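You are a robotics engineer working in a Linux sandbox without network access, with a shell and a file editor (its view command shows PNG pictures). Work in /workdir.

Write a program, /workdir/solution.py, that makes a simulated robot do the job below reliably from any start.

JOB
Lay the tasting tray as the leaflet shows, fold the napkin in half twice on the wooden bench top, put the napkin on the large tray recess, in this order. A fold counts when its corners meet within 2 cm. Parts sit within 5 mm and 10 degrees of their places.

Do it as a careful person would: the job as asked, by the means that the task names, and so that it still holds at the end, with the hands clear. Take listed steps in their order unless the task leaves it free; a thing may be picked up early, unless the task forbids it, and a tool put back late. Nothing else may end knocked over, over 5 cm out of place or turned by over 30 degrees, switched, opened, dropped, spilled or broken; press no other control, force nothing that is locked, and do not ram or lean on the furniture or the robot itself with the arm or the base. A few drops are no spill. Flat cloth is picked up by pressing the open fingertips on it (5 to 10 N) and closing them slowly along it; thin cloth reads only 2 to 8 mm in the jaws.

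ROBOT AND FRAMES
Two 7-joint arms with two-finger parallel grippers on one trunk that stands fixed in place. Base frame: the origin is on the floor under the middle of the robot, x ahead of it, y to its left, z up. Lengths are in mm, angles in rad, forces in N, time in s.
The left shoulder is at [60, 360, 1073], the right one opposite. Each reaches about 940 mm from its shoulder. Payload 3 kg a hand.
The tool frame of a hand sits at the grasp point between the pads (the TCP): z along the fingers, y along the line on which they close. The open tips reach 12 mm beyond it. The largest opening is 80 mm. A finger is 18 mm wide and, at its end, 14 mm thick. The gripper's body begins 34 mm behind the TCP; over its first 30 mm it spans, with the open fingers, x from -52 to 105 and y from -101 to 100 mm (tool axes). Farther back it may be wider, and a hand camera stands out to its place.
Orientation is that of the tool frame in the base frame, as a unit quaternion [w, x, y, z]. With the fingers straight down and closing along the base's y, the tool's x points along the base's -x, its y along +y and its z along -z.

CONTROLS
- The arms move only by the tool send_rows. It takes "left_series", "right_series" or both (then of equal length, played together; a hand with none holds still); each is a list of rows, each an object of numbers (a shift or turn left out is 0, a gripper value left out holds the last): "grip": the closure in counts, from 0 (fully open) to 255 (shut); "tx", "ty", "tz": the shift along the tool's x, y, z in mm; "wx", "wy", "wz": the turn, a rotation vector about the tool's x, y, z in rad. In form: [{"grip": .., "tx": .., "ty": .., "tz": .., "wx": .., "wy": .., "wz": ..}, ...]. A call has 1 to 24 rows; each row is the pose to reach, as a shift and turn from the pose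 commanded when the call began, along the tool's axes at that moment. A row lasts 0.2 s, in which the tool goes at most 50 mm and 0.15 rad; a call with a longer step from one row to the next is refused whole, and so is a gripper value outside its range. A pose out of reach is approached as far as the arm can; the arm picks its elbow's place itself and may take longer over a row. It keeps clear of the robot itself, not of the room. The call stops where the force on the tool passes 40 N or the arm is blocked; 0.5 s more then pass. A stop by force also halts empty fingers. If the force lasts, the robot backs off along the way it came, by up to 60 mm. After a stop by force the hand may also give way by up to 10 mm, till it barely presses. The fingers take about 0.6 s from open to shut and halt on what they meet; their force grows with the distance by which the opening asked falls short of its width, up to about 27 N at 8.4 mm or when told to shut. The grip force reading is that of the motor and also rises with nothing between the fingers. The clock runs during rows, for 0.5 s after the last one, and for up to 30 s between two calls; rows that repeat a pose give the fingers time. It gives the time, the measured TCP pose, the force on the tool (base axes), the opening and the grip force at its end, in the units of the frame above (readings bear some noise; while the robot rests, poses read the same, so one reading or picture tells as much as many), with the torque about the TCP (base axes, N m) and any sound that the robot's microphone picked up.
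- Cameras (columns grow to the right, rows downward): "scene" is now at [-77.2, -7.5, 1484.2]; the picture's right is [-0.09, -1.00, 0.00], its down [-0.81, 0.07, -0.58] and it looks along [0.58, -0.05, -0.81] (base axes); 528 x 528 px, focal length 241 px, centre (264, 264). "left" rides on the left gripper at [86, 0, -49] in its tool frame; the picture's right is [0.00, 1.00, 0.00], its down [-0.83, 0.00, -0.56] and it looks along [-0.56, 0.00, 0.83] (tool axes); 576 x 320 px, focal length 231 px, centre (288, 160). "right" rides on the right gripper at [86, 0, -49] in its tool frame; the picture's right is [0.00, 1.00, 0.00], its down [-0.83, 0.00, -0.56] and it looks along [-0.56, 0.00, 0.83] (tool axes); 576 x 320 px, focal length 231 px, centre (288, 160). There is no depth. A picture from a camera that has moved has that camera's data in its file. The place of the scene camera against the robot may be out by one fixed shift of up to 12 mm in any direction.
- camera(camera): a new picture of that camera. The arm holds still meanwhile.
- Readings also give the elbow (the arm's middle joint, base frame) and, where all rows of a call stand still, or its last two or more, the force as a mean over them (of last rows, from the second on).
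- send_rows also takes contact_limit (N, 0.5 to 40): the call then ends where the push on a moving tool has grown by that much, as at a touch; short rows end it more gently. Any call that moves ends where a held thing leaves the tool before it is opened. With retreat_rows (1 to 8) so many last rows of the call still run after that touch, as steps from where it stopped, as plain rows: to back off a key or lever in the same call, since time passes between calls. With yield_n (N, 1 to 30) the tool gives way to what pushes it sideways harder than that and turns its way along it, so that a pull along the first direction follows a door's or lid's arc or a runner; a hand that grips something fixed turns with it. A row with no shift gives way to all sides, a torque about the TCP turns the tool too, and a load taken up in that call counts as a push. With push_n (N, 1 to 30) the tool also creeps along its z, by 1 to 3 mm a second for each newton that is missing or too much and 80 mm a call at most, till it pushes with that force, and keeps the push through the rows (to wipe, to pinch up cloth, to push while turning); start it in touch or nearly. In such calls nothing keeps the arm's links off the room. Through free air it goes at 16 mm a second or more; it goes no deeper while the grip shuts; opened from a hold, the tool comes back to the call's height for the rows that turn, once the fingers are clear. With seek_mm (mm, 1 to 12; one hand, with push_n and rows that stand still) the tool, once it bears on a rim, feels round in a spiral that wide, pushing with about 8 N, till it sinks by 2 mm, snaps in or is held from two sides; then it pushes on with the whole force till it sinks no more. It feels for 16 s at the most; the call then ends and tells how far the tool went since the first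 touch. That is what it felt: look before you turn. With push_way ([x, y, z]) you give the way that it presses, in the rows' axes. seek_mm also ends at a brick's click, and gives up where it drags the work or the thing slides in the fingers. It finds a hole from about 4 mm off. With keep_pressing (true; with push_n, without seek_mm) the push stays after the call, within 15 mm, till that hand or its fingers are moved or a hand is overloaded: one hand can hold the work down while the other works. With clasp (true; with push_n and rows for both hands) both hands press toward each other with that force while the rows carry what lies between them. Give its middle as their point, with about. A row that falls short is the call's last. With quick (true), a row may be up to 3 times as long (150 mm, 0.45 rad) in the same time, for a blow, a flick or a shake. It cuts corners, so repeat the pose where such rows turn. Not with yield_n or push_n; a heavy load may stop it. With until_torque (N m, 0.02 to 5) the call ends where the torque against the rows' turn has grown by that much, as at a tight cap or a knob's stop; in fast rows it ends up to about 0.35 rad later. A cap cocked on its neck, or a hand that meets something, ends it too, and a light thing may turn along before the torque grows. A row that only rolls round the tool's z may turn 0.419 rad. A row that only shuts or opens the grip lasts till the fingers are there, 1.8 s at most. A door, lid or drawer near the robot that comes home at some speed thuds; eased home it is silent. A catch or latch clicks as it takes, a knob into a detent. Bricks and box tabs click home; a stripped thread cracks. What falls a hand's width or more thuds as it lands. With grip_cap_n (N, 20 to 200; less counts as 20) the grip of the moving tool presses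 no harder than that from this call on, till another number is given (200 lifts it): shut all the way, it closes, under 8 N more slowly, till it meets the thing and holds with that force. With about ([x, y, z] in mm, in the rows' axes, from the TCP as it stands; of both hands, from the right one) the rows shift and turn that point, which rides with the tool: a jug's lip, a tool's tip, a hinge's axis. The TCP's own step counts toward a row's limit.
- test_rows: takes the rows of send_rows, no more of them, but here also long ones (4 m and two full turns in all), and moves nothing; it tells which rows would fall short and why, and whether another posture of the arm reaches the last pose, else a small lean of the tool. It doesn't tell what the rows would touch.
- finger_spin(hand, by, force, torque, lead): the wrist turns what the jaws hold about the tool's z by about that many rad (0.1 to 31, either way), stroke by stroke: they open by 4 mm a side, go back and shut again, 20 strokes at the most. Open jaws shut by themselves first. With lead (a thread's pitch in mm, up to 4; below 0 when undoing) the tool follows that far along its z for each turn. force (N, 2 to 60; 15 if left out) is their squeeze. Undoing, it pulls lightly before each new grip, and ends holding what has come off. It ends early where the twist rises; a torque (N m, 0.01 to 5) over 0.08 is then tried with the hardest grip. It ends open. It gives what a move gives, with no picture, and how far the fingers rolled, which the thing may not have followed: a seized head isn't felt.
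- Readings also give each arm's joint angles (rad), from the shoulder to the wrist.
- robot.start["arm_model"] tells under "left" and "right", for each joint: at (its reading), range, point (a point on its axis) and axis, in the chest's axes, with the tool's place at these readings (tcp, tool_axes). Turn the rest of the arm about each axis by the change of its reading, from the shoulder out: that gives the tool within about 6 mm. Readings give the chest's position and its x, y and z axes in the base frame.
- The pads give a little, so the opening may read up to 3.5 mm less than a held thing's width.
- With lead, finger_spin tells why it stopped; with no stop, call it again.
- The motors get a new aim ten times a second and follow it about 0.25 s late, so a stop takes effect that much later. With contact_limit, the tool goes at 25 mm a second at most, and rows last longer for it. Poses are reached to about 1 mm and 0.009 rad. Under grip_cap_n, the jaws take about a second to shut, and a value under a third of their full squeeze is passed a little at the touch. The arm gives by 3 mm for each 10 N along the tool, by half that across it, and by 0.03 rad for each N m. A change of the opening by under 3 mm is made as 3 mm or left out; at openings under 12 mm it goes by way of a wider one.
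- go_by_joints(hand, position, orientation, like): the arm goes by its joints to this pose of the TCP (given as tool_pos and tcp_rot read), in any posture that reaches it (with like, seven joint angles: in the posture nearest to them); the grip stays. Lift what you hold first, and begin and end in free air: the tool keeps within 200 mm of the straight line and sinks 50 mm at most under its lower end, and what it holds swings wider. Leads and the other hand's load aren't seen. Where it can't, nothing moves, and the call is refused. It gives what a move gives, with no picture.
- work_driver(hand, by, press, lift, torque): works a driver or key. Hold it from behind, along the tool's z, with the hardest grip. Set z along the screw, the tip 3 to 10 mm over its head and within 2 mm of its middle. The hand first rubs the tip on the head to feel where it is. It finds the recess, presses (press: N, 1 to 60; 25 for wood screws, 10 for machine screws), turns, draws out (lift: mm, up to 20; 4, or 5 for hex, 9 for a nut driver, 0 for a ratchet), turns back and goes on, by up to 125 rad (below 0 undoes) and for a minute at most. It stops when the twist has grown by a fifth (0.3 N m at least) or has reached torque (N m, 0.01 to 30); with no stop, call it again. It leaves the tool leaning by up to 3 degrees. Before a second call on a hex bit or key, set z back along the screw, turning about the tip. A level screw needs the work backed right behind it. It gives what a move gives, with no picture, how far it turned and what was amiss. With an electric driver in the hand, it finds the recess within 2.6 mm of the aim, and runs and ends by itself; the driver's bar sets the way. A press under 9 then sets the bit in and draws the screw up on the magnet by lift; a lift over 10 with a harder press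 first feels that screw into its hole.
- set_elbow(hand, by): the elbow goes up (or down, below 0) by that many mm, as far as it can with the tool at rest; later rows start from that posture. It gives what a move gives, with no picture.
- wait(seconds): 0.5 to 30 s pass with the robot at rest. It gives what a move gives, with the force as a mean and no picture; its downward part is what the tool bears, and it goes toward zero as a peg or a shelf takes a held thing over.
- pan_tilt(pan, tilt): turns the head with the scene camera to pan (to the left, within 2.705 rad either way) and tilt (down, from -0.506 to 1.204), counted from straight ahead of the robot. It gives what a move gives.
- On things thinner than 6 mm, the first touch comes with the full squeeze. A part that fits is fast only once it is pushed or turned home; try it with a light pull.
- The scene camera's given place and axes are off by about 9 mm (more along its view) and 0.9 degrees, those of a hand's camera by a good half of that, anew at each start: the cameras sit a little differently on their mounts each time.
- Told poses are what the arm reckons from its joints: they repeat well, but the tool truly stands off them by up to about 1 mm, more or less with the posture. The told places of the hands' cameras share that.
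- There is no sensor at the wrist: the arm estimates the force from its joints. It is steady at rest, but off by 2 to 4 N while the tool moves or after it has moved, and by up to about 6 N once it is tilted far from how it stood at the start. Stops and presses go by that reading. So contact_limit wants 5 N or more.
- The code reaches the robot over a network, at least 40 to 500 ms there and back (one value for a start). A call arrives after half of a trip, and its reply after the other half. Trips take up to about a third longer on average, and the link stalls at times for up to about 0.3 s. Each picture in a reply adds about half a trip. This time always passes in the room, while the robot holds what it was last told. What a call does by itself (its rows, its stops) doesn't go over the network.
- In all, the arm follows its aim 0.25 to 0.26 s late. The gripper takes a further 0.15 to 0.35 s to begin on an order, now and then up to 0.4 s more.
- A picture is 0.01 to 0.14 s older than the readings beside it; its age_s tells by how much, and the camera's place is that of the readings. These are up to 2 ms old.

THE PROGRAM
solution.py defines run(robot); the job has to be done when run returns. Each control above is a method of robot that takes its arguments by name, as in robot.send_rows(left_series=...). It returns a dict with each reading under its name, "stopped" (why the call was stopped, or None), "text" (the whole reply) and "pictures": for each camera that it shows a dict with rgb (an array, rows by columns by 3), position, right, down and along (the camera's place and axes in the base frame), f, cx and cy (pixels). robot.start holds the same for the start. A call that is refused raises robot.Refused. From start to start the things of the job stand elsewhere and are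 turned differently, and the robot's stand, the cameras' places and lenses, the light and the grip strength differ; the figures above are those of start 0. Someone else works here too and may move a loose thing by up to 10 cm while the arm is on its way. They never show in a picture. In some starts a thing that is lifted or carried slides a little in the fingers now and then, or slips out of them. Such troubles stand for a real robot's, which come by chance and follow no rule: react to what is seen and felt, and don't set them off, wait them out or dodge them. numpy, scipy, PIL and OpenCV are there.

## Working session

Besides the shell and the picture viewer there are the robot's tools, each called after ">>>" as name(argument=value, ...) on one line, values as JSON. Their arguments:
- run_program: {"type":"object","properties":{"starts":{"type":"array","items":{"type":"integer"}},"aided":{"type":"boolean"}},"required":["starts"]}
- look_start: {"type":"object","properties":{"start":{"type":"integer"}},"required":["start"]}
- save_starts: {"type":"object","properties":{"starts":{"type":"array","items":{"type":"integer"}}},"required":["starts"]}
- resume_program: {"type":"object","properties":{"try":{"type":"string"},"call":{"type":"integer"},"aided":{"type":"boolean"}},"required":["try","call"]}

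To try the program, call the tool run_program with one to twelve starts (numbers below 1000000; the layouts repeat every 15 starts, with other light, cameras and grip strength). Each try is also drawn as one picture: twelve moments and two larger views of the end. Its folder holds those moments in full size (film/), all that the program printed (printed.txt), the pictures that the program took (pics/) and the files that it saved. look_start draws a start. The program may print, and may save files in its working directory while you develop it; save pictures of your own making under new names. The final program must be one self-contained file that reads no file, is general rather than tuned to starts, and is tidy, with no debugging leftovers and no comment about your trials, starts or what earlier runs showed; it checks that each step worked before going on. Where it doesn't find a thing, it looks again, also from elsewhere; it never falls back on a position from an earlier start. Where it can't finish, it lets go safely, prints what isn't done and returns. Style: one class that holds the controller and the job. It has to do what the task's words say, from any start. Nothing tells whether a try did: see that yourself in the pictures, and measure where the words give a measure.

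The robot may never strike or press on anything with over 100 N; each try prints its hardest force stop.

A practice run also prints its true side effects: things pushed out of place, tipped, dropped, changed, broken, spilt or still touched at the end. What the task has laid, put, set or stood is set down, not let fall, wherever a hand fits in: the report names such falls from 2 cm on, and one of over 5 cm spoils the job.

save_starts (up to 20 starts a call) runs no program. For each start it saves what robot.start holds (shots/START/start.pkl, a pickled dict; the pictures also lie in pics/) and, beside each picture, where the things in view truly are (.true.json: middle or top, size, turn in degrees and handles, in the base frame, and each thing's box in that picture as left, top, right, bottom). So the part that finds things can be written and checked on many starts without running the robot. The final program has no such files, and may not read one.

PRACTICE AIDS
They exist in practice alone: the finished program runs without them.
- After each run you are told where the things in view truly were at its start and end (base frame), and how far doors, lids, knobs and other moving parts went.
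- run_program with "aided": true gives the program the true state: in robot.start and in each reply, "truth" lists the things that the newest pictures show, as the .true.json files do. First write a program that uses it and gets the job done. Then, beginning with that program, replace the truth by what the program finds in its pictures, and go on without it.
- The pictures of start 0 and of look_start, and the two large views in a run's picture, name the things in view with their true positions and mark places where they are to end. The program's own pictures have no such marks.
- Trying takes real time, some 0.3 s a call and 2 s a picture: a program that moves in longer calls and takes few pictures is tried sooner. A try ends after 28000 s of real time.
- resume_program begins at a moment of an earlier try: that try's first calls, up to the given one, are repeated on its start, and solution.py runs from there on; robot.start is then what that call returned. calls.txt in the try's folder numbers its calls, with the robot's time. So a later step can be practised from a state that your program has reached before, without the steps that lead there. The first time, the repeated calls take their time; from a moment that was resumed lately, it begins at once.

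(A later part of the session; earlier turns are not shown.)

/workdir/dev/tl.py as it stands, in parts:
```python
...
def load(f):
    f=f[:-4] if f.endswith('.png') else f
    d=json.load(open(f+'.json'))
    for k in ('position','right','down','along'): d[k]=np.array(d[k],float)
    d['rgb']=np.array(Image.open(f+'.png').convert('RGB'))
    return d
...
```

>>> run_program(starts=[60,61,62,63,64,65,66,67,68,69,70,71])

```text
start 60: the program ran to its end; ended at 1009 s after 542 calls; force stops 0; side effects: none; picture: runs/071_start60/film.png
truly, at the start (base frame, mm): tasting tray middle [801.0, -197.0, 747.0], turned -90.0 degrees; flavour card middle [612.0, 190.0, 773.0], turned -82.0 degrees; iced petit four middle [612.0, -120.0, 763.0], turned -117.0 degrees; iced petit four middle [702.0, 166.0, 758.0], turned -60.0 degrees; iced petit four middle [612.0, -214.0, 763.0], turned 45.0 degrees; iced petit four middle [671.0, 90.0, 761.0], turned -90.0 degrees; cake fork middle [572.0, -365.0, 746.0], turned 0.0 degrees; cake fork middle [639.0, -364.0, 746.0], turned 15.0 degrees; napkin middle [824.0, 244.0, 758.0], its own corners [[816.0, 341.0, 741.0], [766.0, 269.0, 741.0], [832.0, 112.0, 741.0], [937.0, 290.0, 741.0]], 35% lying open; wooden bench top top [874.0, 370.0, 740.0], turned -90.0 degrees; large tray recess top [802.0, -95.0, 749.0], turned -90.0 degrees; clothes peg middle [642.0, 395.0, 748.0], turned -10.0 degrees; sample plate middle [635.0, -82.0, 743.0], turned -90.0 degrees
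truly, at the end (base frame, mm): tasting tray middle [801.0, -197.0, 747.0], turned -90.0 degrees; flavour card middle [879.0, -297.0, 782.0], turned -90.0 degrees; iced petit four middle [814.0, -241.0, 766.0], turned 180.0 degrees; iced petit four middle [812.0, -306.0, 767.0], turned 0.0 degrees; iced petit four middle [742.0, -240.0, 766.0], turned 1.0 degrees; iced petit four middle [742.0, -305.0, 766.0], turned 0.0 degrees; cake fork middle [777.0, -356.0, 755.0], turned -90.0 degrees; cake fork middle [777.0, -389.0, 755.0], turned -90.0 degrees; napkin middle [798.0, -95.0, 752.0], its own corners [[725.0, -15.0, 751.0], [728.0, -18.0, 752.0], [727.0, -22.0, 753.0], [726.0, -17.0, 750.0]], 25% lying open; wooden bench top top [874.0, 370.0, 740.0], turned -90.0 degrees; large tray recess top [801.0, -95.0, 749.0], turned -90.0 degrees; clothes peg middle [642.0, 396.0, 748.0], turned -9.0 degrees
Trying again, as the fork did not get to its place in the fingers.
Trying again, as the fork did not get to its place in the fingers.

start 61: the program ran to its end; ended at 1135 s after 502 calls; force stops 0; side effects: none; picture: runs/071_start61/film.png
truly, at the start (base frame, mm): tasting tray middle [841.0, -161.0, 747.0], turned -91.0 degrees; flavour card middle [689.0, 194.0, 773.0], turned -77.0 degrees; iced petit four middle [628.0, -146.0, 763.0], turned 91.0 degrees; iced petit four middle [603.0, 19.0, 761.0], turned -89.0 degrees; iced petit four middle [671.0, -231.0, 763.0], turned 85.0 degrees; iced petit four middle [628.0, -49.0, 763.0], turned 78.0 degrees; cake fork middle [594.0, -339.0, 746.0], turned 163.0 degrees; cake fork middle [692.0, -365.0, 746.0], turned 1.0 degrees; napkin middle [769.0, 231.0, 757.0], its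 own corners [[746.0, 321.0, 742.0], [732.0, 242.0, 749.0], [831.0, 117.0, 741.0], [781.0, 278.0, 761.0]], 25% lying open; wooden bench top top [874.0, 370.0, 740.0], turned -90.0 degrees; large tray recess top [843.0, -59.0, 749.0], turned -91.0 degrees; clothes peg middle [642.0, 395.0, 748.0], turned -10.0 degrees; sample plate middle [654.0, -90.0, 743.0], turned -91.0 degrees
truly, at the end (base frame, mm): tasting tray middle [842.0, -160.0, 747.0], turned -91.0 degrees; flavour card middle [919.0, -260.0, 782.0], turned -91.0 degrees; iced petit four middle [853.0, -203.0, 766.0], turned 89.0 degrees; iced petit four middle [852.0, -270.0, 767.0], turned 179.0 degrees; iced petit four middle [783.0, -202.0, 766.0], turned 89.0 degrees; iced petit four middle [782.0, -269.0, 766.0], turned 89.0 degrees; cake fork middle [817.0, -320.0, 755.0], turned -91.0 degrees; cake fork middle [817.0, -353.0, 755.0], turned -91.0 degrees; napkin middle [842.0, -58.0, 752.0], its own corners [[771.0, 22.0, 753.0], [770.0, 20.0, 751.0], [771.0, 21.0, 750.0], [773.0, 13.0, 754.0]], 26% lying open; wooden bench top top [874.0, 370.0, 740.0], turned -90.0 degrees; large tray recess top [843.0, -58.0, 749.0], turned -91.0 degrees; clothes peg middle [642.0, 398.0, 748.0], turned -7.0 degrees

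start 62: the program ran to its end; ended at 1057 s after 507 calls; force stops 1, the hardest at 40 N; side effects: none; picture: runs/071_start62/film.png
truly, at the start (base frame, mm): tasting tray middle [806.0, -196.0, 747.0], turned -92.0 degrees; flavour card middle [628.0, 268.0, 773.0], turned -88.0 degrees; iced petit four middle [627.0, 34.0, 763.0], turned 53.0 degrees; iced petit four middle [581.0, -42.0, 762.0], turned 166.0 degrees; iced petit four middle [648.0, -63.0, 763.0], turned -3.0 degrees; iced petit four middle [712.0, 153.0, 757.0], turned 164.0 degrees; cake fork middle [584.0, -343.0, 746.0], turned -7.0 degrees; cake fork middle [638.0, -362.0, 746.0], turned 2.0 degrees; napkin middle [815.0, 249.0, 760.0], its own corners [[804.0, 341.0, 742.0], [786.0, 246.0, 741.0], [837.0, 108.0, 741.0], [888.0, 300.0, 741.0]], 25% lying open; wooden bench top top [874.0, 370.0, 740.0], turned -90.0 degrees; large tray recess top [809.0, -95.0, 749.0], turned -92.0 degrees; sample plate middle [626.0, -105.0, 743.0], turned -92.0 degrees; clothes peg middle [642.0, 395.0, 748.0], turned -10.0 degrees
truly, at the end (base frame, mm): tasting tray middle [805.0, -197.0, 747.0], turned -92.0 degrees; flavour card middle [880.0, -300.0, 782.0], turned -92.0 degrees; iced petit four middle [815.0, -240.0, 766.0], turned -1.0 degrees; iced petit four middle [814.0, -307.0, 767.0], turned 88.0 degrees; iced petit four middle [746.0, -238.0, 766.0], turned -2.0 degrees; iced petit four middle [744.0, -304.0, 766.0], turned 88.0 degrees; cake fork middle [776.0, -357.0, 755.0], turned -94.0 degrees; cake fork middle [774.0, -391.0, 755.0], turned -92.0 degrees; napkin middle [806.0, -95.0, 752.0], its own corners [[735.0, -13.0, 751.0], [736.0, -17.0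, 752.0], [736.0, -18.0, 755.0], [736.0, -16.0, 750.0]], 25% lying open; wooden bench top top [874.0, 370.0, 740.0], turned -90.0 degrees; large tray recess top [808.0, -95.0, 749.0], turned -92.0 degrees; clothes peg middle [645.0, 410.0, 748.0], turned -16.0 degrees
Trying again, as the pinch at the napkin's edge caught more than its top layer.

start 63: the program ran to its end; ended at 893 s after 476 calls; force stops 0; side effects: none; picture: runs/071_start63/film.png
truly, at the start (base frame, mm): tasting tray middle [814.0, -215.0, 747.0], turned -92.0 degrees; flavour card middle [618.0, 234.0, 773.0], turned -113.0 degrees; iced petit four middle [654.0, 50.0, 763.0], turned 81.0 degrees; iced petit four middle [741.0, 73.0, 758.0], turned 92.0 degrees; iced petit four middle [649.0, -227.0, 763.0], turned -15.0 degrees; iced petit four middle [580.0, -170.0, 761.0], turned -64.0 degrees; cake fork middle [614.0, -368.0, 746.0], turned 1.0 degrees; cake fork middle [648.0, -345.0, 746.0], turned 0.0 degrees; napkin middle [816.0, 236.0, 756.0], its own corners [[796.0, 327.0, 741.0], [765.0, 253.0, 741.0], [818.0, 108.0, 741.0], [924.0, 283.0, 741.0]], 36% lying open; wooden bench top top [874.0, 370.0, 740.0], turned -90.0 degrees; large tray recess top [818.0, -113.0, 749.0], turned -92.0 degrees; sample plate middle [634.0, -103.0, 743.0], turned -94.0 degrees; clothes peg middle [642.0, 395.0, 748.0], turned -10.0 degrees
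truly, at the end (base frame, mm): tasting tray middle [814.0, -215.0, 747.0], turned -92.0 degrees; flavour card middle [889.0, -318.0, 782.0], turned -92.0 degrees; iced petit four middle [825.0, -258.0, 766.0], turned -2.0 degrees; iced petit four middle [823.0, -324.0, 767.0], turned 88.0 degrees; iced petit four middle [755.0, -256.0, 766.0], turned -92.0 degrees; iced petit four middle [753.0, -322.0, 766.0], turned -92.0 degrees; cake fork middle [786.0, -375.0, 755.0], turned -94.0 degrees; cake fork middle [785.0, -408.0, 755.0], turned -94.0 degrees; napkin middle [818.0, -113.0, 752.0], its own corners [[748.0, -33.0, 751.0], [750.0, -33.0, 752.0], [749.0, -36.0, 759.0], [750.0, -34.0, 750.0]], 25% lying open; wooden bench top top [874.0, 370.0, 740.0], turned -90.0 degrees; large tray recess top [818.0, -113.0, 749.0], turned -92.0 degrees; clothes peg middle [642.0, 398.0, 748.0], turned -6.0 degrees

start 64: the program ran to its end; ended at 943 s after 502 calls; force stops 0; side effects: none; picture: runs/071_start64/film.png
truly, at the start (base frame, mm): tasting tray middle [800.0, -235.0, 747.0], turned -87.0 degrees; flavour card middle [593.0, 83.0, 773.0], turned -107.0 degrees; iced petit four middle [627.0, -184.0, 763.0], turned -86.0 degrees; iced petit four middle [728.0, 38.0, 758.0], turned -138.0 degrees; iced petit four middle [600.0, -265.0, 763.0], turned -76.0 degrees; iced petit four middle [575.0, -31.0, 761.0], turned -74.0 degrees; cake fork middle [597.0, -411.0, 746.0], turned 11.0 degrees; cake fork middle [644.0, -391.0, 746.0], turned 6.0 degrees; napkin middle [822.0, 155.0, 758.0], its own corners [[801.0, 248.0, 741.0], [767.0, 167.0, 741.0], [824.0, -15.0, 741.0], [858.0, 206.0, 743.0]], 31% lying open; wooden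 bench top top [874.0, 320.0, 740.0], turned -90.0 degrees; large tray recess top [794.0, -133.0, 749.0], turned -87.0 degrees; clothes peg middle [642.0, 345.0, 748.0], turned -10.0 degrees; sample plate middle [627.0, -145.0, 743.0], turned -90.0 degrees
truly, at the end (base frame, mm): tasting tray middle [798.0, -236.0, 747.0], turned -87.0 degrees; flavour card middle [882.0, -332.0, 782.0], turned -87.0 degrees; iced petit four middle [813.0, -279.0, 766.0], turned 94.0 degrees; iced petit four middle [818.0, -345.0, 767.0], turned 3.0 degrees; iced petit four middle [743.0, -282.0, 766.0], turned 94.0 degrees; iced petit four middle [748.0, -349.0, 766.0], turned -176.0 degrees; cake fork middle [785.0, -397.0, 755.0], turned -87.0 degrees; cake fork middle [787.0, -431.0, 755.0], turned -87.0 degrees; napkin middle [790.0, -132.0, 752.0], its own corners [[716.0, -66.0, 763.0], [715.0, -59.0, 754.0], [710.0, -60.0, 751.0], [708.0, -61.0, 750.0]], 26% lying open; wooden bench top top [874.0, 320.0, 740.0], turned -90.0 degrees; large tray recess top [792.0, -135.0, 749.0], turned -87.0 degrees; clothes peg middle [642.0, 347.0, 748.0], turned -8.0 degrees

start 65: the program ran to its end; ended at 1889 s after 929 calls; force stops 0; side effects: none; picture: runs/071_start65/film.png
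truly, at the start (base frame, mm): tasting tray middle [815.0, -288.0, 747.0], turned -87.0 degrees; flavour card middle [618.0, 69.0, 773.0], turned -102.0 degrees; iced petit four middle [654.0, -252.0, 763.0], turned 78.0 degrees; iced petit four middle [626.0, -328.0, 764.0], turned -173.0 degrees; iced petit four middle [673.0, 92.0, 757.0], turned 168.0 degrees; iced petit four middle [585.0, -136.0, 762.0], turned -9.0 degrees; cake fork middle [563.0, -325.0, 746.0], turned 177.0 degrees; cake fork middle [659.0, -440.0, 746.0], turned 4.0 degrees; napkin middle [812.0, 108.0, 758.0], its own corners [[797.0, 202.0, 742.0], [768.0, 112.0, 741.0], [843.0, -27.0, 741.0], [854.0, 147.0, 745.0]], 27% lying open; wooden bench top top [874.0, 270.0, 740.0], turned -90.0 degrees; large tray recess top [810.0, -186.0, 749.0], turned -87.0 degrees; sample plate middle [627.0, -195.0, 743.0], turned -90.0 degrees; clothes peg middle [642.0, 295.0, 748.0], turned -10.0 degrees
truly, at the end (base frame, mm): tasting tray middle [815.0, -288.0, 747.0], turned -87.0 degrees; flavour card middle [898.0, -383.0, 782.0], turned -87.0 degrees; iced petit four middle [829.0, -331.0, 766.0], turned -177.0 degrees; iced petit four middle [832.0, -396.0, 767.0], turned 3.0 degrees; iced petit four middle [760.0, -334.0, 766.0], turned 2.0 degrees; iced petit four middle [763.0, -400.0, 766.0], turned 93.0 degrees; cake fork middle [801.0, -448.0, 755.0], turned -87.0 degrees; cake fork middle [803.0, -481.0, 755.0], turned -87.0 degrees; napkin middle [809.0, -184.0, 752.0], its own corners [[735.0, -116.0, 764.0], [734.0, -115.0, 762.0], [730.0, -112.0, 751.0], [730.0, -112.0, 750.0]], 26% lying open; wooden bench top top [874.0, 270.0, 740.0], turned -90.0 degrees; large tray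 recess top [810.0, -186.0, 749.0], turned -87.0 degrees; sample plate middle [622.0, -196.0, 743.0], turned -92.0 degrees; clothes peg middle [643.0, 300.0, 748.0], turned -12.0 degrees
Trying again, as the pinch at the napkin's edge caught more than its top layer.

start 66: the program ran to its end; ended at 1153 s after 657 calls; force stops 1, the hardest at 40 N; side effects: none; picture: runs/071_start66/film.png
truly, at the start (base frame, mm): tasting tray middle [818.0, -194.0, 747.0], turned -90.0 degrees; flavour card middle [628.0, 164.0, 773.0], turned -91.0 degrees; iced petit four middle [685.0, 113.0, 757.0], turned -142.0 degrees; iced petit four middle [586.0, -43.0, 762.0], turned -171.0 degrees; iced petit four middle [621.0, -229.0, 763.0], turned -170.0 degrees; iced petit four middle [681.0, 244.0, 757.0], turned 95.0 degrees; cake fork middle [586.0, -365.0, 746.0], turned -161.0 degrees; cake fork middle [663.0, -347.0, 746.0], turned -3.0 degrees; napkin middle [826.0, 265.0, 759.0], its own corners [[808.0, 359.0, 741.0], [784.0, 275.0, 741.0], [862.0, 129.0, 741.0], [912.0, 313.0, 741.0]], 25% lying open; wooden bench top top [874.0, 370.0, 740.0], turned -90.0 degrees; large tray recess top [818.0, -92.0, 749.0], turned -90.0 degrees; sample plate middle [634.0, -106.0, 743.0], turned -86.0 degrees; clothes peg middle [642.0, 395.0, 748.0], turned -10.0 degrees
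truly, at the end (base frame, mm): tasting tray middle [819.0, -195.0, 747.0], turned -90.0 degrees; flavour card middle [898.0, -293.0, 782.0], turned -90.0 degrees; iced petit four middle [831.0, -238.0, 766.0], turned 180.0 degrees; iced petit four middle [832.0, -304.0, 767.0], turned 90.0 degrees; iced petit four middle [761.0, -238.0, 766.0], turned 0.0 degrees; iced petit four middle [761.0, -304.0, 766.0], turned 90.0 degrees; cake fork middle [797.0, -354.0, 755.0], turned -89.0 degrees; cake fork middle [797.0, -388.0, 755.0], turned -90.0 degrees; napkin middle [818.0, -93.0, 753.0], its own corners [[744.0, -15.0, 751.0], [748.0, -22.0, 753.0], [747.0, -15.0, 752.0], [745.0, -18.0, 752.0]], 25% lying open; wooden bench top top [874.0, 370.0, 740.0], turned -90.0 degrees; large tray recess top [818.0, -93.0, 749.0], turned -90.0 degrees; clothes peg middle [642.0, 395.0, 748.0], turned -10.0 degrees

start 67: the program ran to its end; ended at 1126 s after 560 calls; force stops 1, the hardest at 40 N; side effects: none; picture: runs/071_start67/film.png
truly, at the start (base frame, mm): tasting tray middle [794.0, -166.0, 747.0], turned -90.0 degrees; flavour card middle [689.0, 221.0, 773.0], turned -78.0 degrees; iced petit four middle [616.0, -33.0, 763.0], turned -145.0 degrees; iced petit four middle [582.0, 67.0, 762.0], turned -64.0 degrees; iced petit four middle [627.0, -160.0, 763.0], turned -86.0 degrees; iced petit four middle [726.0, 132.0, 757.0], turned -85.0 degrees; cake fork middle [601.0, -288.0, 746.0], turned 2.0 degrees; cake fork middle [645.0, -303.0, 746.0], turned -1.0 degrees; napkin middle [819.0, 261.0, 756.0], its own corners [[786.0, 373.0, 741.0], [776.0, 286.0, 741.0], [840.0, 144.0, 741.0], [935.0, 329.0, 741.0]], 37%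 lying open; wooden bench top top [874.0, 420.0, 740.0], turned -90.0 degrees; large tray recess top [794.0, -64.0, 749.0], turned -90.0 degrees; sample plate middle [626.0, -44.0, 743.0], turned -89.0 degrees; clothes peg middle [642.0, 445.0, 748.0], turned -10.0 degrees
truly, at the end (base frame, mm): tasting tray middle [793.0, -166.0, 747.0], turned -90.0 degrees; flavour card middle [872.0, -266.0, 782.0], turned -90.0 degrees; iced petit four middle [806.0, -210.0, 766.0], turned 180.0 degrees; iced petit four middle [806.0, -276.0, 767.0], turned -180.0 degrees; iced petit four middle [735.0, -209.0, 766.0], turned -90.0 degrees; iced petit four middle [737.0, -275.0, 766.0], turned 180.0 degrees; cake fork middle [771.0, -326.0, 755.0], turned -90.0 degrees; cake fork middle [771.0, -360.0, 755.0], turned -90.0 degrees; napkin middle [793.0, -64.0, 753.0], its own corners [[721.0, 17.0, 752.0], [719.0, 13.0, 752.0], [720.0, 10.0, 754.0], [722.0, 16.0, 750.0]], 24% lying open; wooden bench top top [874.0, 420.0, 740.0], turned -90.0 degrees; large tray recess top [794.0, -64.0, 749.0], turned -90.0 degrees; clothes peg middle [642.0, 445.0, 748.0], turned -10.0 degrees

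start 68: the program ran to its end; ended at 1174 s after 530 calls; force stops 0; side effects: none; picture: runs/071_start68/film.png
truly, at the start (base frame, mm): tasting tray middle [808.0, -216.0, 747.0], turned -89.0 degrees; flavour card middle [621.0, 129.0, 773.0], turned -114.0 degrees; iced petit four middle [597.0, 26.0, 763.0], turned -76.0 degrees; iced petit four middle [692.0, 211.0, 758.0], turned -57.0 degrees; iced petit four middle [608.0, -232.0, 763.0], turned 130.0 degrees; iced petit four middle [617.0, -125.0, 763.0], turned -164.0 degrees; cake fork middle [601.0, -367.0, 746.0], turned 8.0 degrees; cake fork middle [655.0, -343.0, 746.0], turned -1.0 degrees; napkin middle [818.0, 253.0, 755.0], its own corners [[824.0, 341.0, 742.0], [795.0, 259.0, 741.0], [839.0, 111.0, 742.0], [912.0, 281.0, 741.0]], 26% lying open; wooden bench top top [874.0, 370.0, 740.0], turned -90.0 degrees; large tray recess top [806.0, -114.0, 749.0], turned -89.0 degrees; clothes peg middle [642.0, 395.0, 748.0], turned -10.0 degrees; sample plate middle [624.0, -100.0, 743.0], turned -87.0 degrees
truly, at the end (base frame, mm): tasting tray middle [808.0, -217.0, 747.0], turned -89.0 degrees; flavour card middle [888.0, -315.0, 782.0], turned -89.0 degrees; iced petit four middle [820.0, -259.0, 766.0], turned -179.0 degrees; iced petit four middle [823.0, -326.0, 767.0], turned -179.0 degrees; iced petit four middle [751.0, -261.0, 766.0], turned -89.0 degrees; iced petit four middle [752.0, -327.0, 766.0], turned 1.0 degrees; cake fork middle [787.0, -376.0, 755.0], turned -89.0 degrees; cake fork middle [787.0, -410.0, 755.0], turned -89.0 degrees; napkin middle [807.0, -111.0, 753.0], its own corners [[730.0, -37.0, 751.0], [732.0, -38.0, 752.0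], [735.0, -39.0, 755.0], [730.0, -39.0, 750.0]], 25% lying open; wooden bench top top [874.0, 370.0, 740.0], turned -90.0 degrees; large tray recess top [806.0, -115.0, 749.0], turned -89.0 degrees; clothes peg middle [642.0, 395.0, 748.0], turned -10.0 degrees

start 69: the program ran to its end; ended at 2991 s after 1402 calls; force stops 4, the hardest at 40 N; side effects: none; picture: runs/071_start69/film.png
truly, at the start (base frame, mm): tasting tray middle [803.0, -187.0, 747.0], turned -92.0 degrees; flavour card middle [727.0, 143.0, 773.0], turned -85.0 degrees; iced petit four middle [596.0, -117.0, 763.0], turned 27.0 degrees; iced petit four middle [669.0, 237.0, 758.0], turned -175.0 degrees; iced petit four middle [581.0, -205.0, 762.0], turned -153.0 degrees; iced petit four middle [602.0, 48.0, 763.0], turned 1.0 degrees; cake fork middle [600.0, -354.0, 746.0], turned -8.0 degrees; cake fork middle [650.0, -329.0, 746.0], turned -11.0 degrees; napkin middle [813.0, 230.0, 757.0], its own corners [[798.0, 333.0, 741.0], [767.0, 249.0, 741.0], [836.0, 89.0, 741.0], [922.0, 303.0, 741.0]], 35% lying open; wooden bench top top [874.0, 370.0, 740.0], turned -90.0 degrees; large tray recess top [806.0, -85.0, 749.0], turned -92.0 degrees; sample plate middle [627.0, -83.0, 743.0], turned -90.0 degrees; clothes peg middle [642.0, 395.0, 748.0], turned -10.0 degrees
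truly, at the end (base frame, mm): tasting tray middle [803.0, -186.0, 747.0], turned -92.0 degrees; flavour card middle [878.0, -290.0, 782.0], turned -92.0 degrees; iced petit four middle [813.0, -230.0, 766.0], turned -2.0 degrees; iced petit four middle [813.0, -295.0, 767.0], turned 178.0 degrees; iced petit four middle [744.0, -227.0, 766.0], turned 178.0 degrees; iced petit four middle [743.0, -294.0, 766.0], turned -2.0 degrees; cake fork middle [777.0, -346.0, 755.0], turned -92.0 degrees; cake fork middle [775.0, -379.0, 755.0], turned -92.0 degrees; napkin middle [803.0, -87.0, 753.0], its own corners [[747.0, -2.0, 753.0], [736.0, -15.0, 752.0], [730.0, -3.0, 756.0], [740.0, -14.0, 752.0]], 25% lying open; wooden bench top top [874.0, 370.0, 740.0], turned -90.0 degrees; large tray recess top [806.0, -84.0, 749.0], turned -92.0 degrees; clothes peg middle [642.0, 396.0, 748.0], turned -9.0 degrees
Trying again, as a hand was stopped on its way to the napkin.
Trying again, as the pinch at the napkin's rim caught nothing.
Trying again, as the pinch at the napkin's rim caught nothing.
Trying again, as the hanging tip of the napkin was not caught.
Trying again, as the pinch at a corner caught nothing.
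Trying again, as the pinch at a corner caught nothing.

start 70: the program ran to its end; ended at 1055 s after 501 calls; force stops 0; side effects: none; picture: runs/071_start70/film.png
truly, at the start (base frame, mm): tasting tray middle [802.0, -187.0, 747.0], turned -91.0 degrees; flavour card middle [589.0, 246.0, 773.0], turned -108.0 degrees; iced petit four middle [583.0, -85.0, 763.0], turned -48.0 degrees; iced petit four middle [668.0, 75.0, 761.0], turned -102.0 degrees; iced petit four middle [599.0, -220.0, 763.0], turned 50.0 degrees; iced petit four middle [572.0, -17.0, 761.0], turned -85.0 degrees; cake fork middle [597.0, -367.0, 746.0], turned 17.0 degrees; cake fork middle [656.0, -340.0, 746.0], turned -3.0 degrees; napkin middle [821.0, 227.0, 758.0], its own corners [[805.0, 335.0, 741.0], [785.0, 250.0, 741.0], [825.0, 79.0, 741.0], [931.0, 253.0, 741.0]], 29% lying open; wooden bench top top [874.0, 370.0, 740.0], turned -90.0 degrees; large tray recess top [804.0, -85.0, 749.0], turned -91.0 degrees; sample plate middle [622.0, -96.0, 743.0], turned -88.0 degrees; clothes peg middle [642.0, 395.0, 748.0], turned -10.0 degrees
truly, at the end (base frame, mm): tasting tray middle [802.0, -187.0, 747.0], turned -91.0 degrees; flavour card middle [879.0, -290.0, 782.0], turned -91.0 degrees; iced petit four middle [813.0, -230.0, 766.0], turned 178.0 degrees; iced petit four middle [813.0, -296.0, 767.0], turned 178.0 degrees; iced petit four middle [744.0, -229.0, 766.0], turned -1.0 degrees; iced petit four middle [742.0, -295.0, 766.0], turned -91.0 degrees; cake fork middle [776.0, -345.0, 755.0], turned -90.0 degrees; cake fork middle [775.0, -381.0, 755.0], turned -91.0 degrees; napkin middle [804.0, -85.0, 752.0], its own corners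 [[732.0, -8.0, 756.0], [732.0, -12.0, 756.0], [733.0, -4.0, 752.0], [731.0, -5.0, 753.0]], 26% lying open; wooden bench top top [874.0, 370.0, 740.0], turned -90.0 degrees; large tray recess top [804.0, -85.0, 749.0], turned -91.0 degrees; clothes peg middle [642.0, 395.0, 748.0], turned -10.0 degrees

start 71: the program ran to its end; ended at 2870 s after 1284 calls; force stops 0; side effects: none; picture: runs/071_start71/film.png
truly, at the start (base frame, mm): tasting tray middle [802.0, -195.0, 747.0], turned -92.0 degrees; flavour card middle [642.0, 214.0, 773.0], turned -106.0 degrees; iced petit four middle [627.0, -134.0, 763.0], turned -86.0 degrees; iced petit four middle [595.0, -62.0, 764.0], turned 7.0 degrees; iced petit four middle [597.0, -199.0, 763.0], turned -29.0 degrees; iced petit four middle [730.0, 84.0, 757.0], turned 115.0 degrees; cake fork middle [603.0, -347.0, 746.0], turned -1.0 degrees; cake fork middle [648.0, -365.0, 746.0], turned -178.0 degrees; napkin middle [828.0, 239.0, 756.0], its own corners [[828.0, 339.0, 741.0], [780.0, 252.0, 741.0], [849.0, 113.0, 742.0], [926.0, 282.0, 741.0]], 31% lying open; wooden bench top top [874.0, 370.0, 740.0], turned -90.0 degrees; large tray recess top [806.0, -93.0, 749.0], turned -92.0 degrees; sample plate middle [627.0, -95.0, 743.0], turned -90.0 degrees; clothes peg middle [642.0, 395.0, 748.0], turned -10.0 degrees
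truly, at the end (base frame, mm): tasting tray middle [802.0, -194.0, 747.0], turned -92.0 degrees; flavour card middle [877.0, -296.0, 782.0], turned -92.0 degrees; iced petit four middle [813.0, -237.0, 766.0], turned 178.0 degrees; iced petit four middle [812.0, -303.0, 767.0], turned -2.0 degrees; iced petit four middle [744.0, -235.0, 766.0], turned -92.0 degrees; iced petit four middle [741.0, -302.0, 766.0], turned 88.0 degrees; cake fork middle [773.0, -354.0, 755.0], turned -92.0 degrees; cake fork middle [772.0, -385.0, 755.0], turned -90.0 degrees; napkin middle [806.0, -94.0, 754.0], its own corners [[746.0, -43.0, 753.0], [732.0, -19.0, 750.0], [735.0, -9.0, 752.0], [733.0, -18.0, 755.0]], 25% lying open; wooden bench top top [874.0, 370.0, 740.0], turned -90.0 degrees; large tray recess top [805.0, -92.0, 749.0], turned -92.0 degrees; clothes peg middle [642.0, 399.0, 748.0], turned -7.0 degrees
Trying again, as the napkin slipped out of the fingers.
Trying again, as the napkin slipped out of the fingers.
Trying again, as the pinch at the napkin's rim caught nothing.
Trying again, as a hand was stopped on its way to the napkin.
Trying again, as the napkin slipped out of the fingers.
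Trying again, as the pinch at the napkin's edge caught more than its top layer.
```

```bash
cd /workdir/runs; ls 071_start71 071_start71/film; ls 071_start71/pics | wc -l; ls 071_start71/pics | tail -4; cat 071_start71/printed.txt | head; python3 -c "
from PIL import Image
print(Image.open('071_start71/film.png').size)"
```

```text
071_start71:
calls.txt
film
film.png
pics
printed.txt
solution.py

071_start71/film:
00_0s.png
01_58s.png
02_149s.png
03_235s.png
04_457s.png
05_712s.png
06_981s.png
07_1210s.png
08_1656s.png
09_2044s.png
10_2647s.png
11_2870s.png
290
948_left.json
948_left.png
978_left.json
978_left.png
Trying again, as the napkin slipped out of the fingers.
Trying again, as the napkin slipped out of the fingers.
Trying again, as the pinch at the napkin's rim caught nothing.
Trying again, as a hand was stopped on its way to the napkin.
Trying again, as the napkin slipped out of the fingers.
Trying again, as the pinch at the napkin's edge caught more than its top layer.
(1280, 1000)
```

View /workdir/runs/071_start71/film.png

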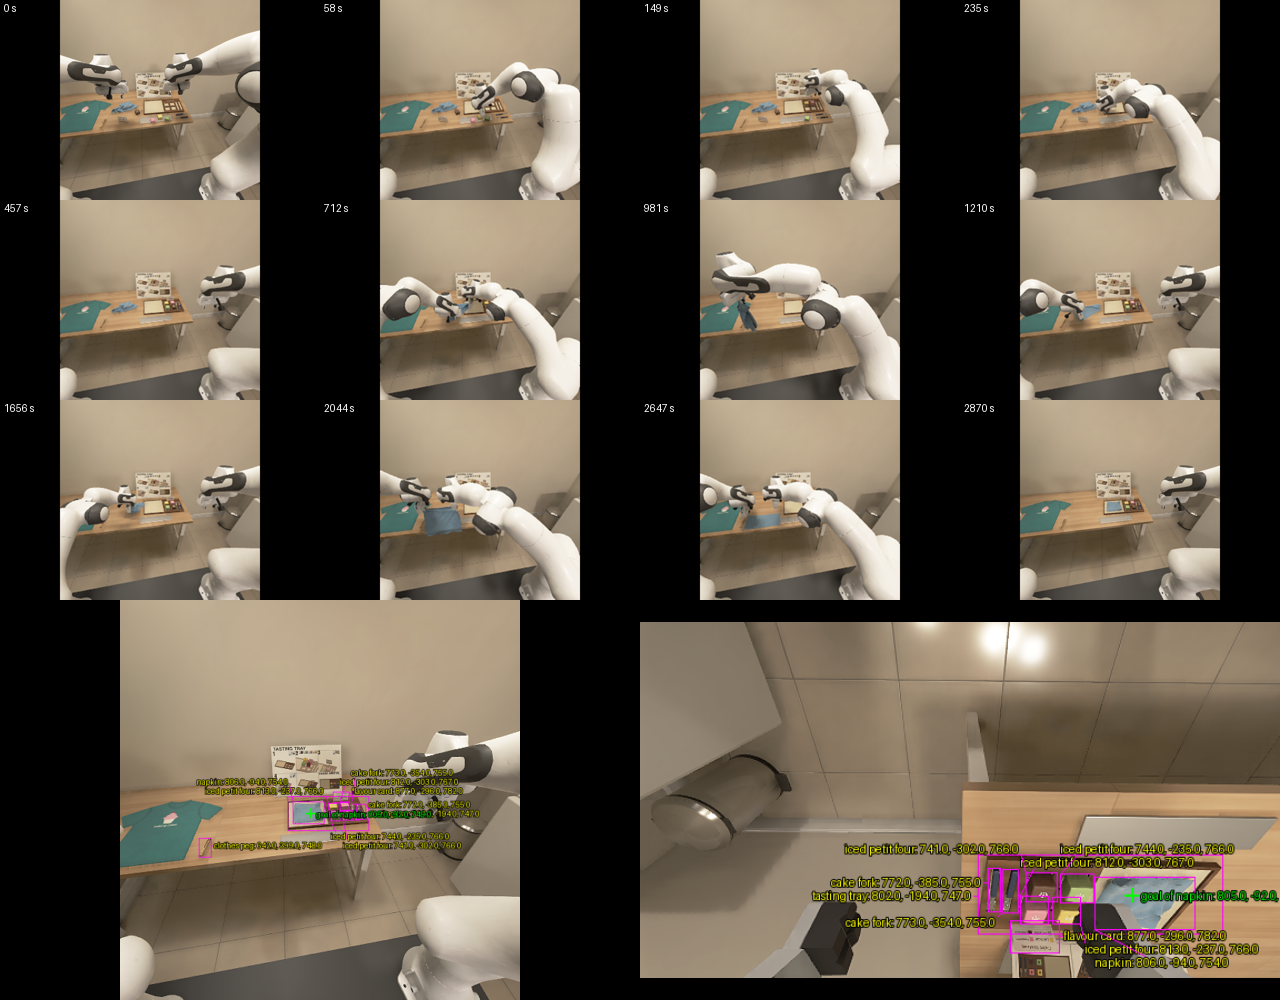

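```bash
cd /workdir/dev; cat > endv.py <<'E'
import sys,glob,json,re,numpy as np,cv2
run=sys.argv[1]; rows=[]; T=[];N=[]
for d in sorted(glob.glob('/workdir/runs/%s_start*'%run)):
    P=sorted(glob.glob(d+'/pics/*_*.png'),key=lambda p:int(p.split('/')[-1].split('_')[0]))
    def meta(p): return json.load(open(p[:-4]+'.json'))
    def hit(p):
        m=meta(p); c=np.array(m['position']); a=np.array(m['along']); return c+a*(755-c[2])/a[2]
    last=P[-1]; ty=None
    tr=[p for p in P[-8:] if p.endswith('right.png')]
    ys=[hit(p)[1] for p in tr]
    nap=[p for p,y in zip(tr,ys) if y>min(ys)+130]
    tray=[p for p,y in zip(tr,ys) if y<=min(ys)+130]
    for L,p,box in ((T,tray[0],(slice(20,300),slice(88,488))),(N,(nap or tr)[-1],(slice(10,310),slice(118,458)))):
        im=cv2.imread(p)[box].copy(); cv2.putText(im,d[-2:]+' '+p.split('/')[-1][:-10],(4,18),0,0.6,(0,0,255),2); L.append(im)
def grid(L,c):
    while len(L)%c: L.append(L[0]*0)
    return np.vstack([np.hstack(L[i:i+c]) for i in range(0,len(L),c)])
cv2.imwrite('/tmp/t.png',grid(T,4)); cv2.imwrite('/tmp/n.png',grid(N,4))
E
cat /workdir/runs/071_start71/pics/948_left.json | head -c 400; python3 endv.py 071
```

```text
{"position": [584.9, 215.0, 1099.7], "right": [-0.0019, 1.0, -0.0014], "down": [0.9442, 0.0023, 0.3296], "along": [0.3296, -0.0008, -0.9442], "f": 231.1, "cx": 288.0, "cy": 160.0, "age_s": 0.048}
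```

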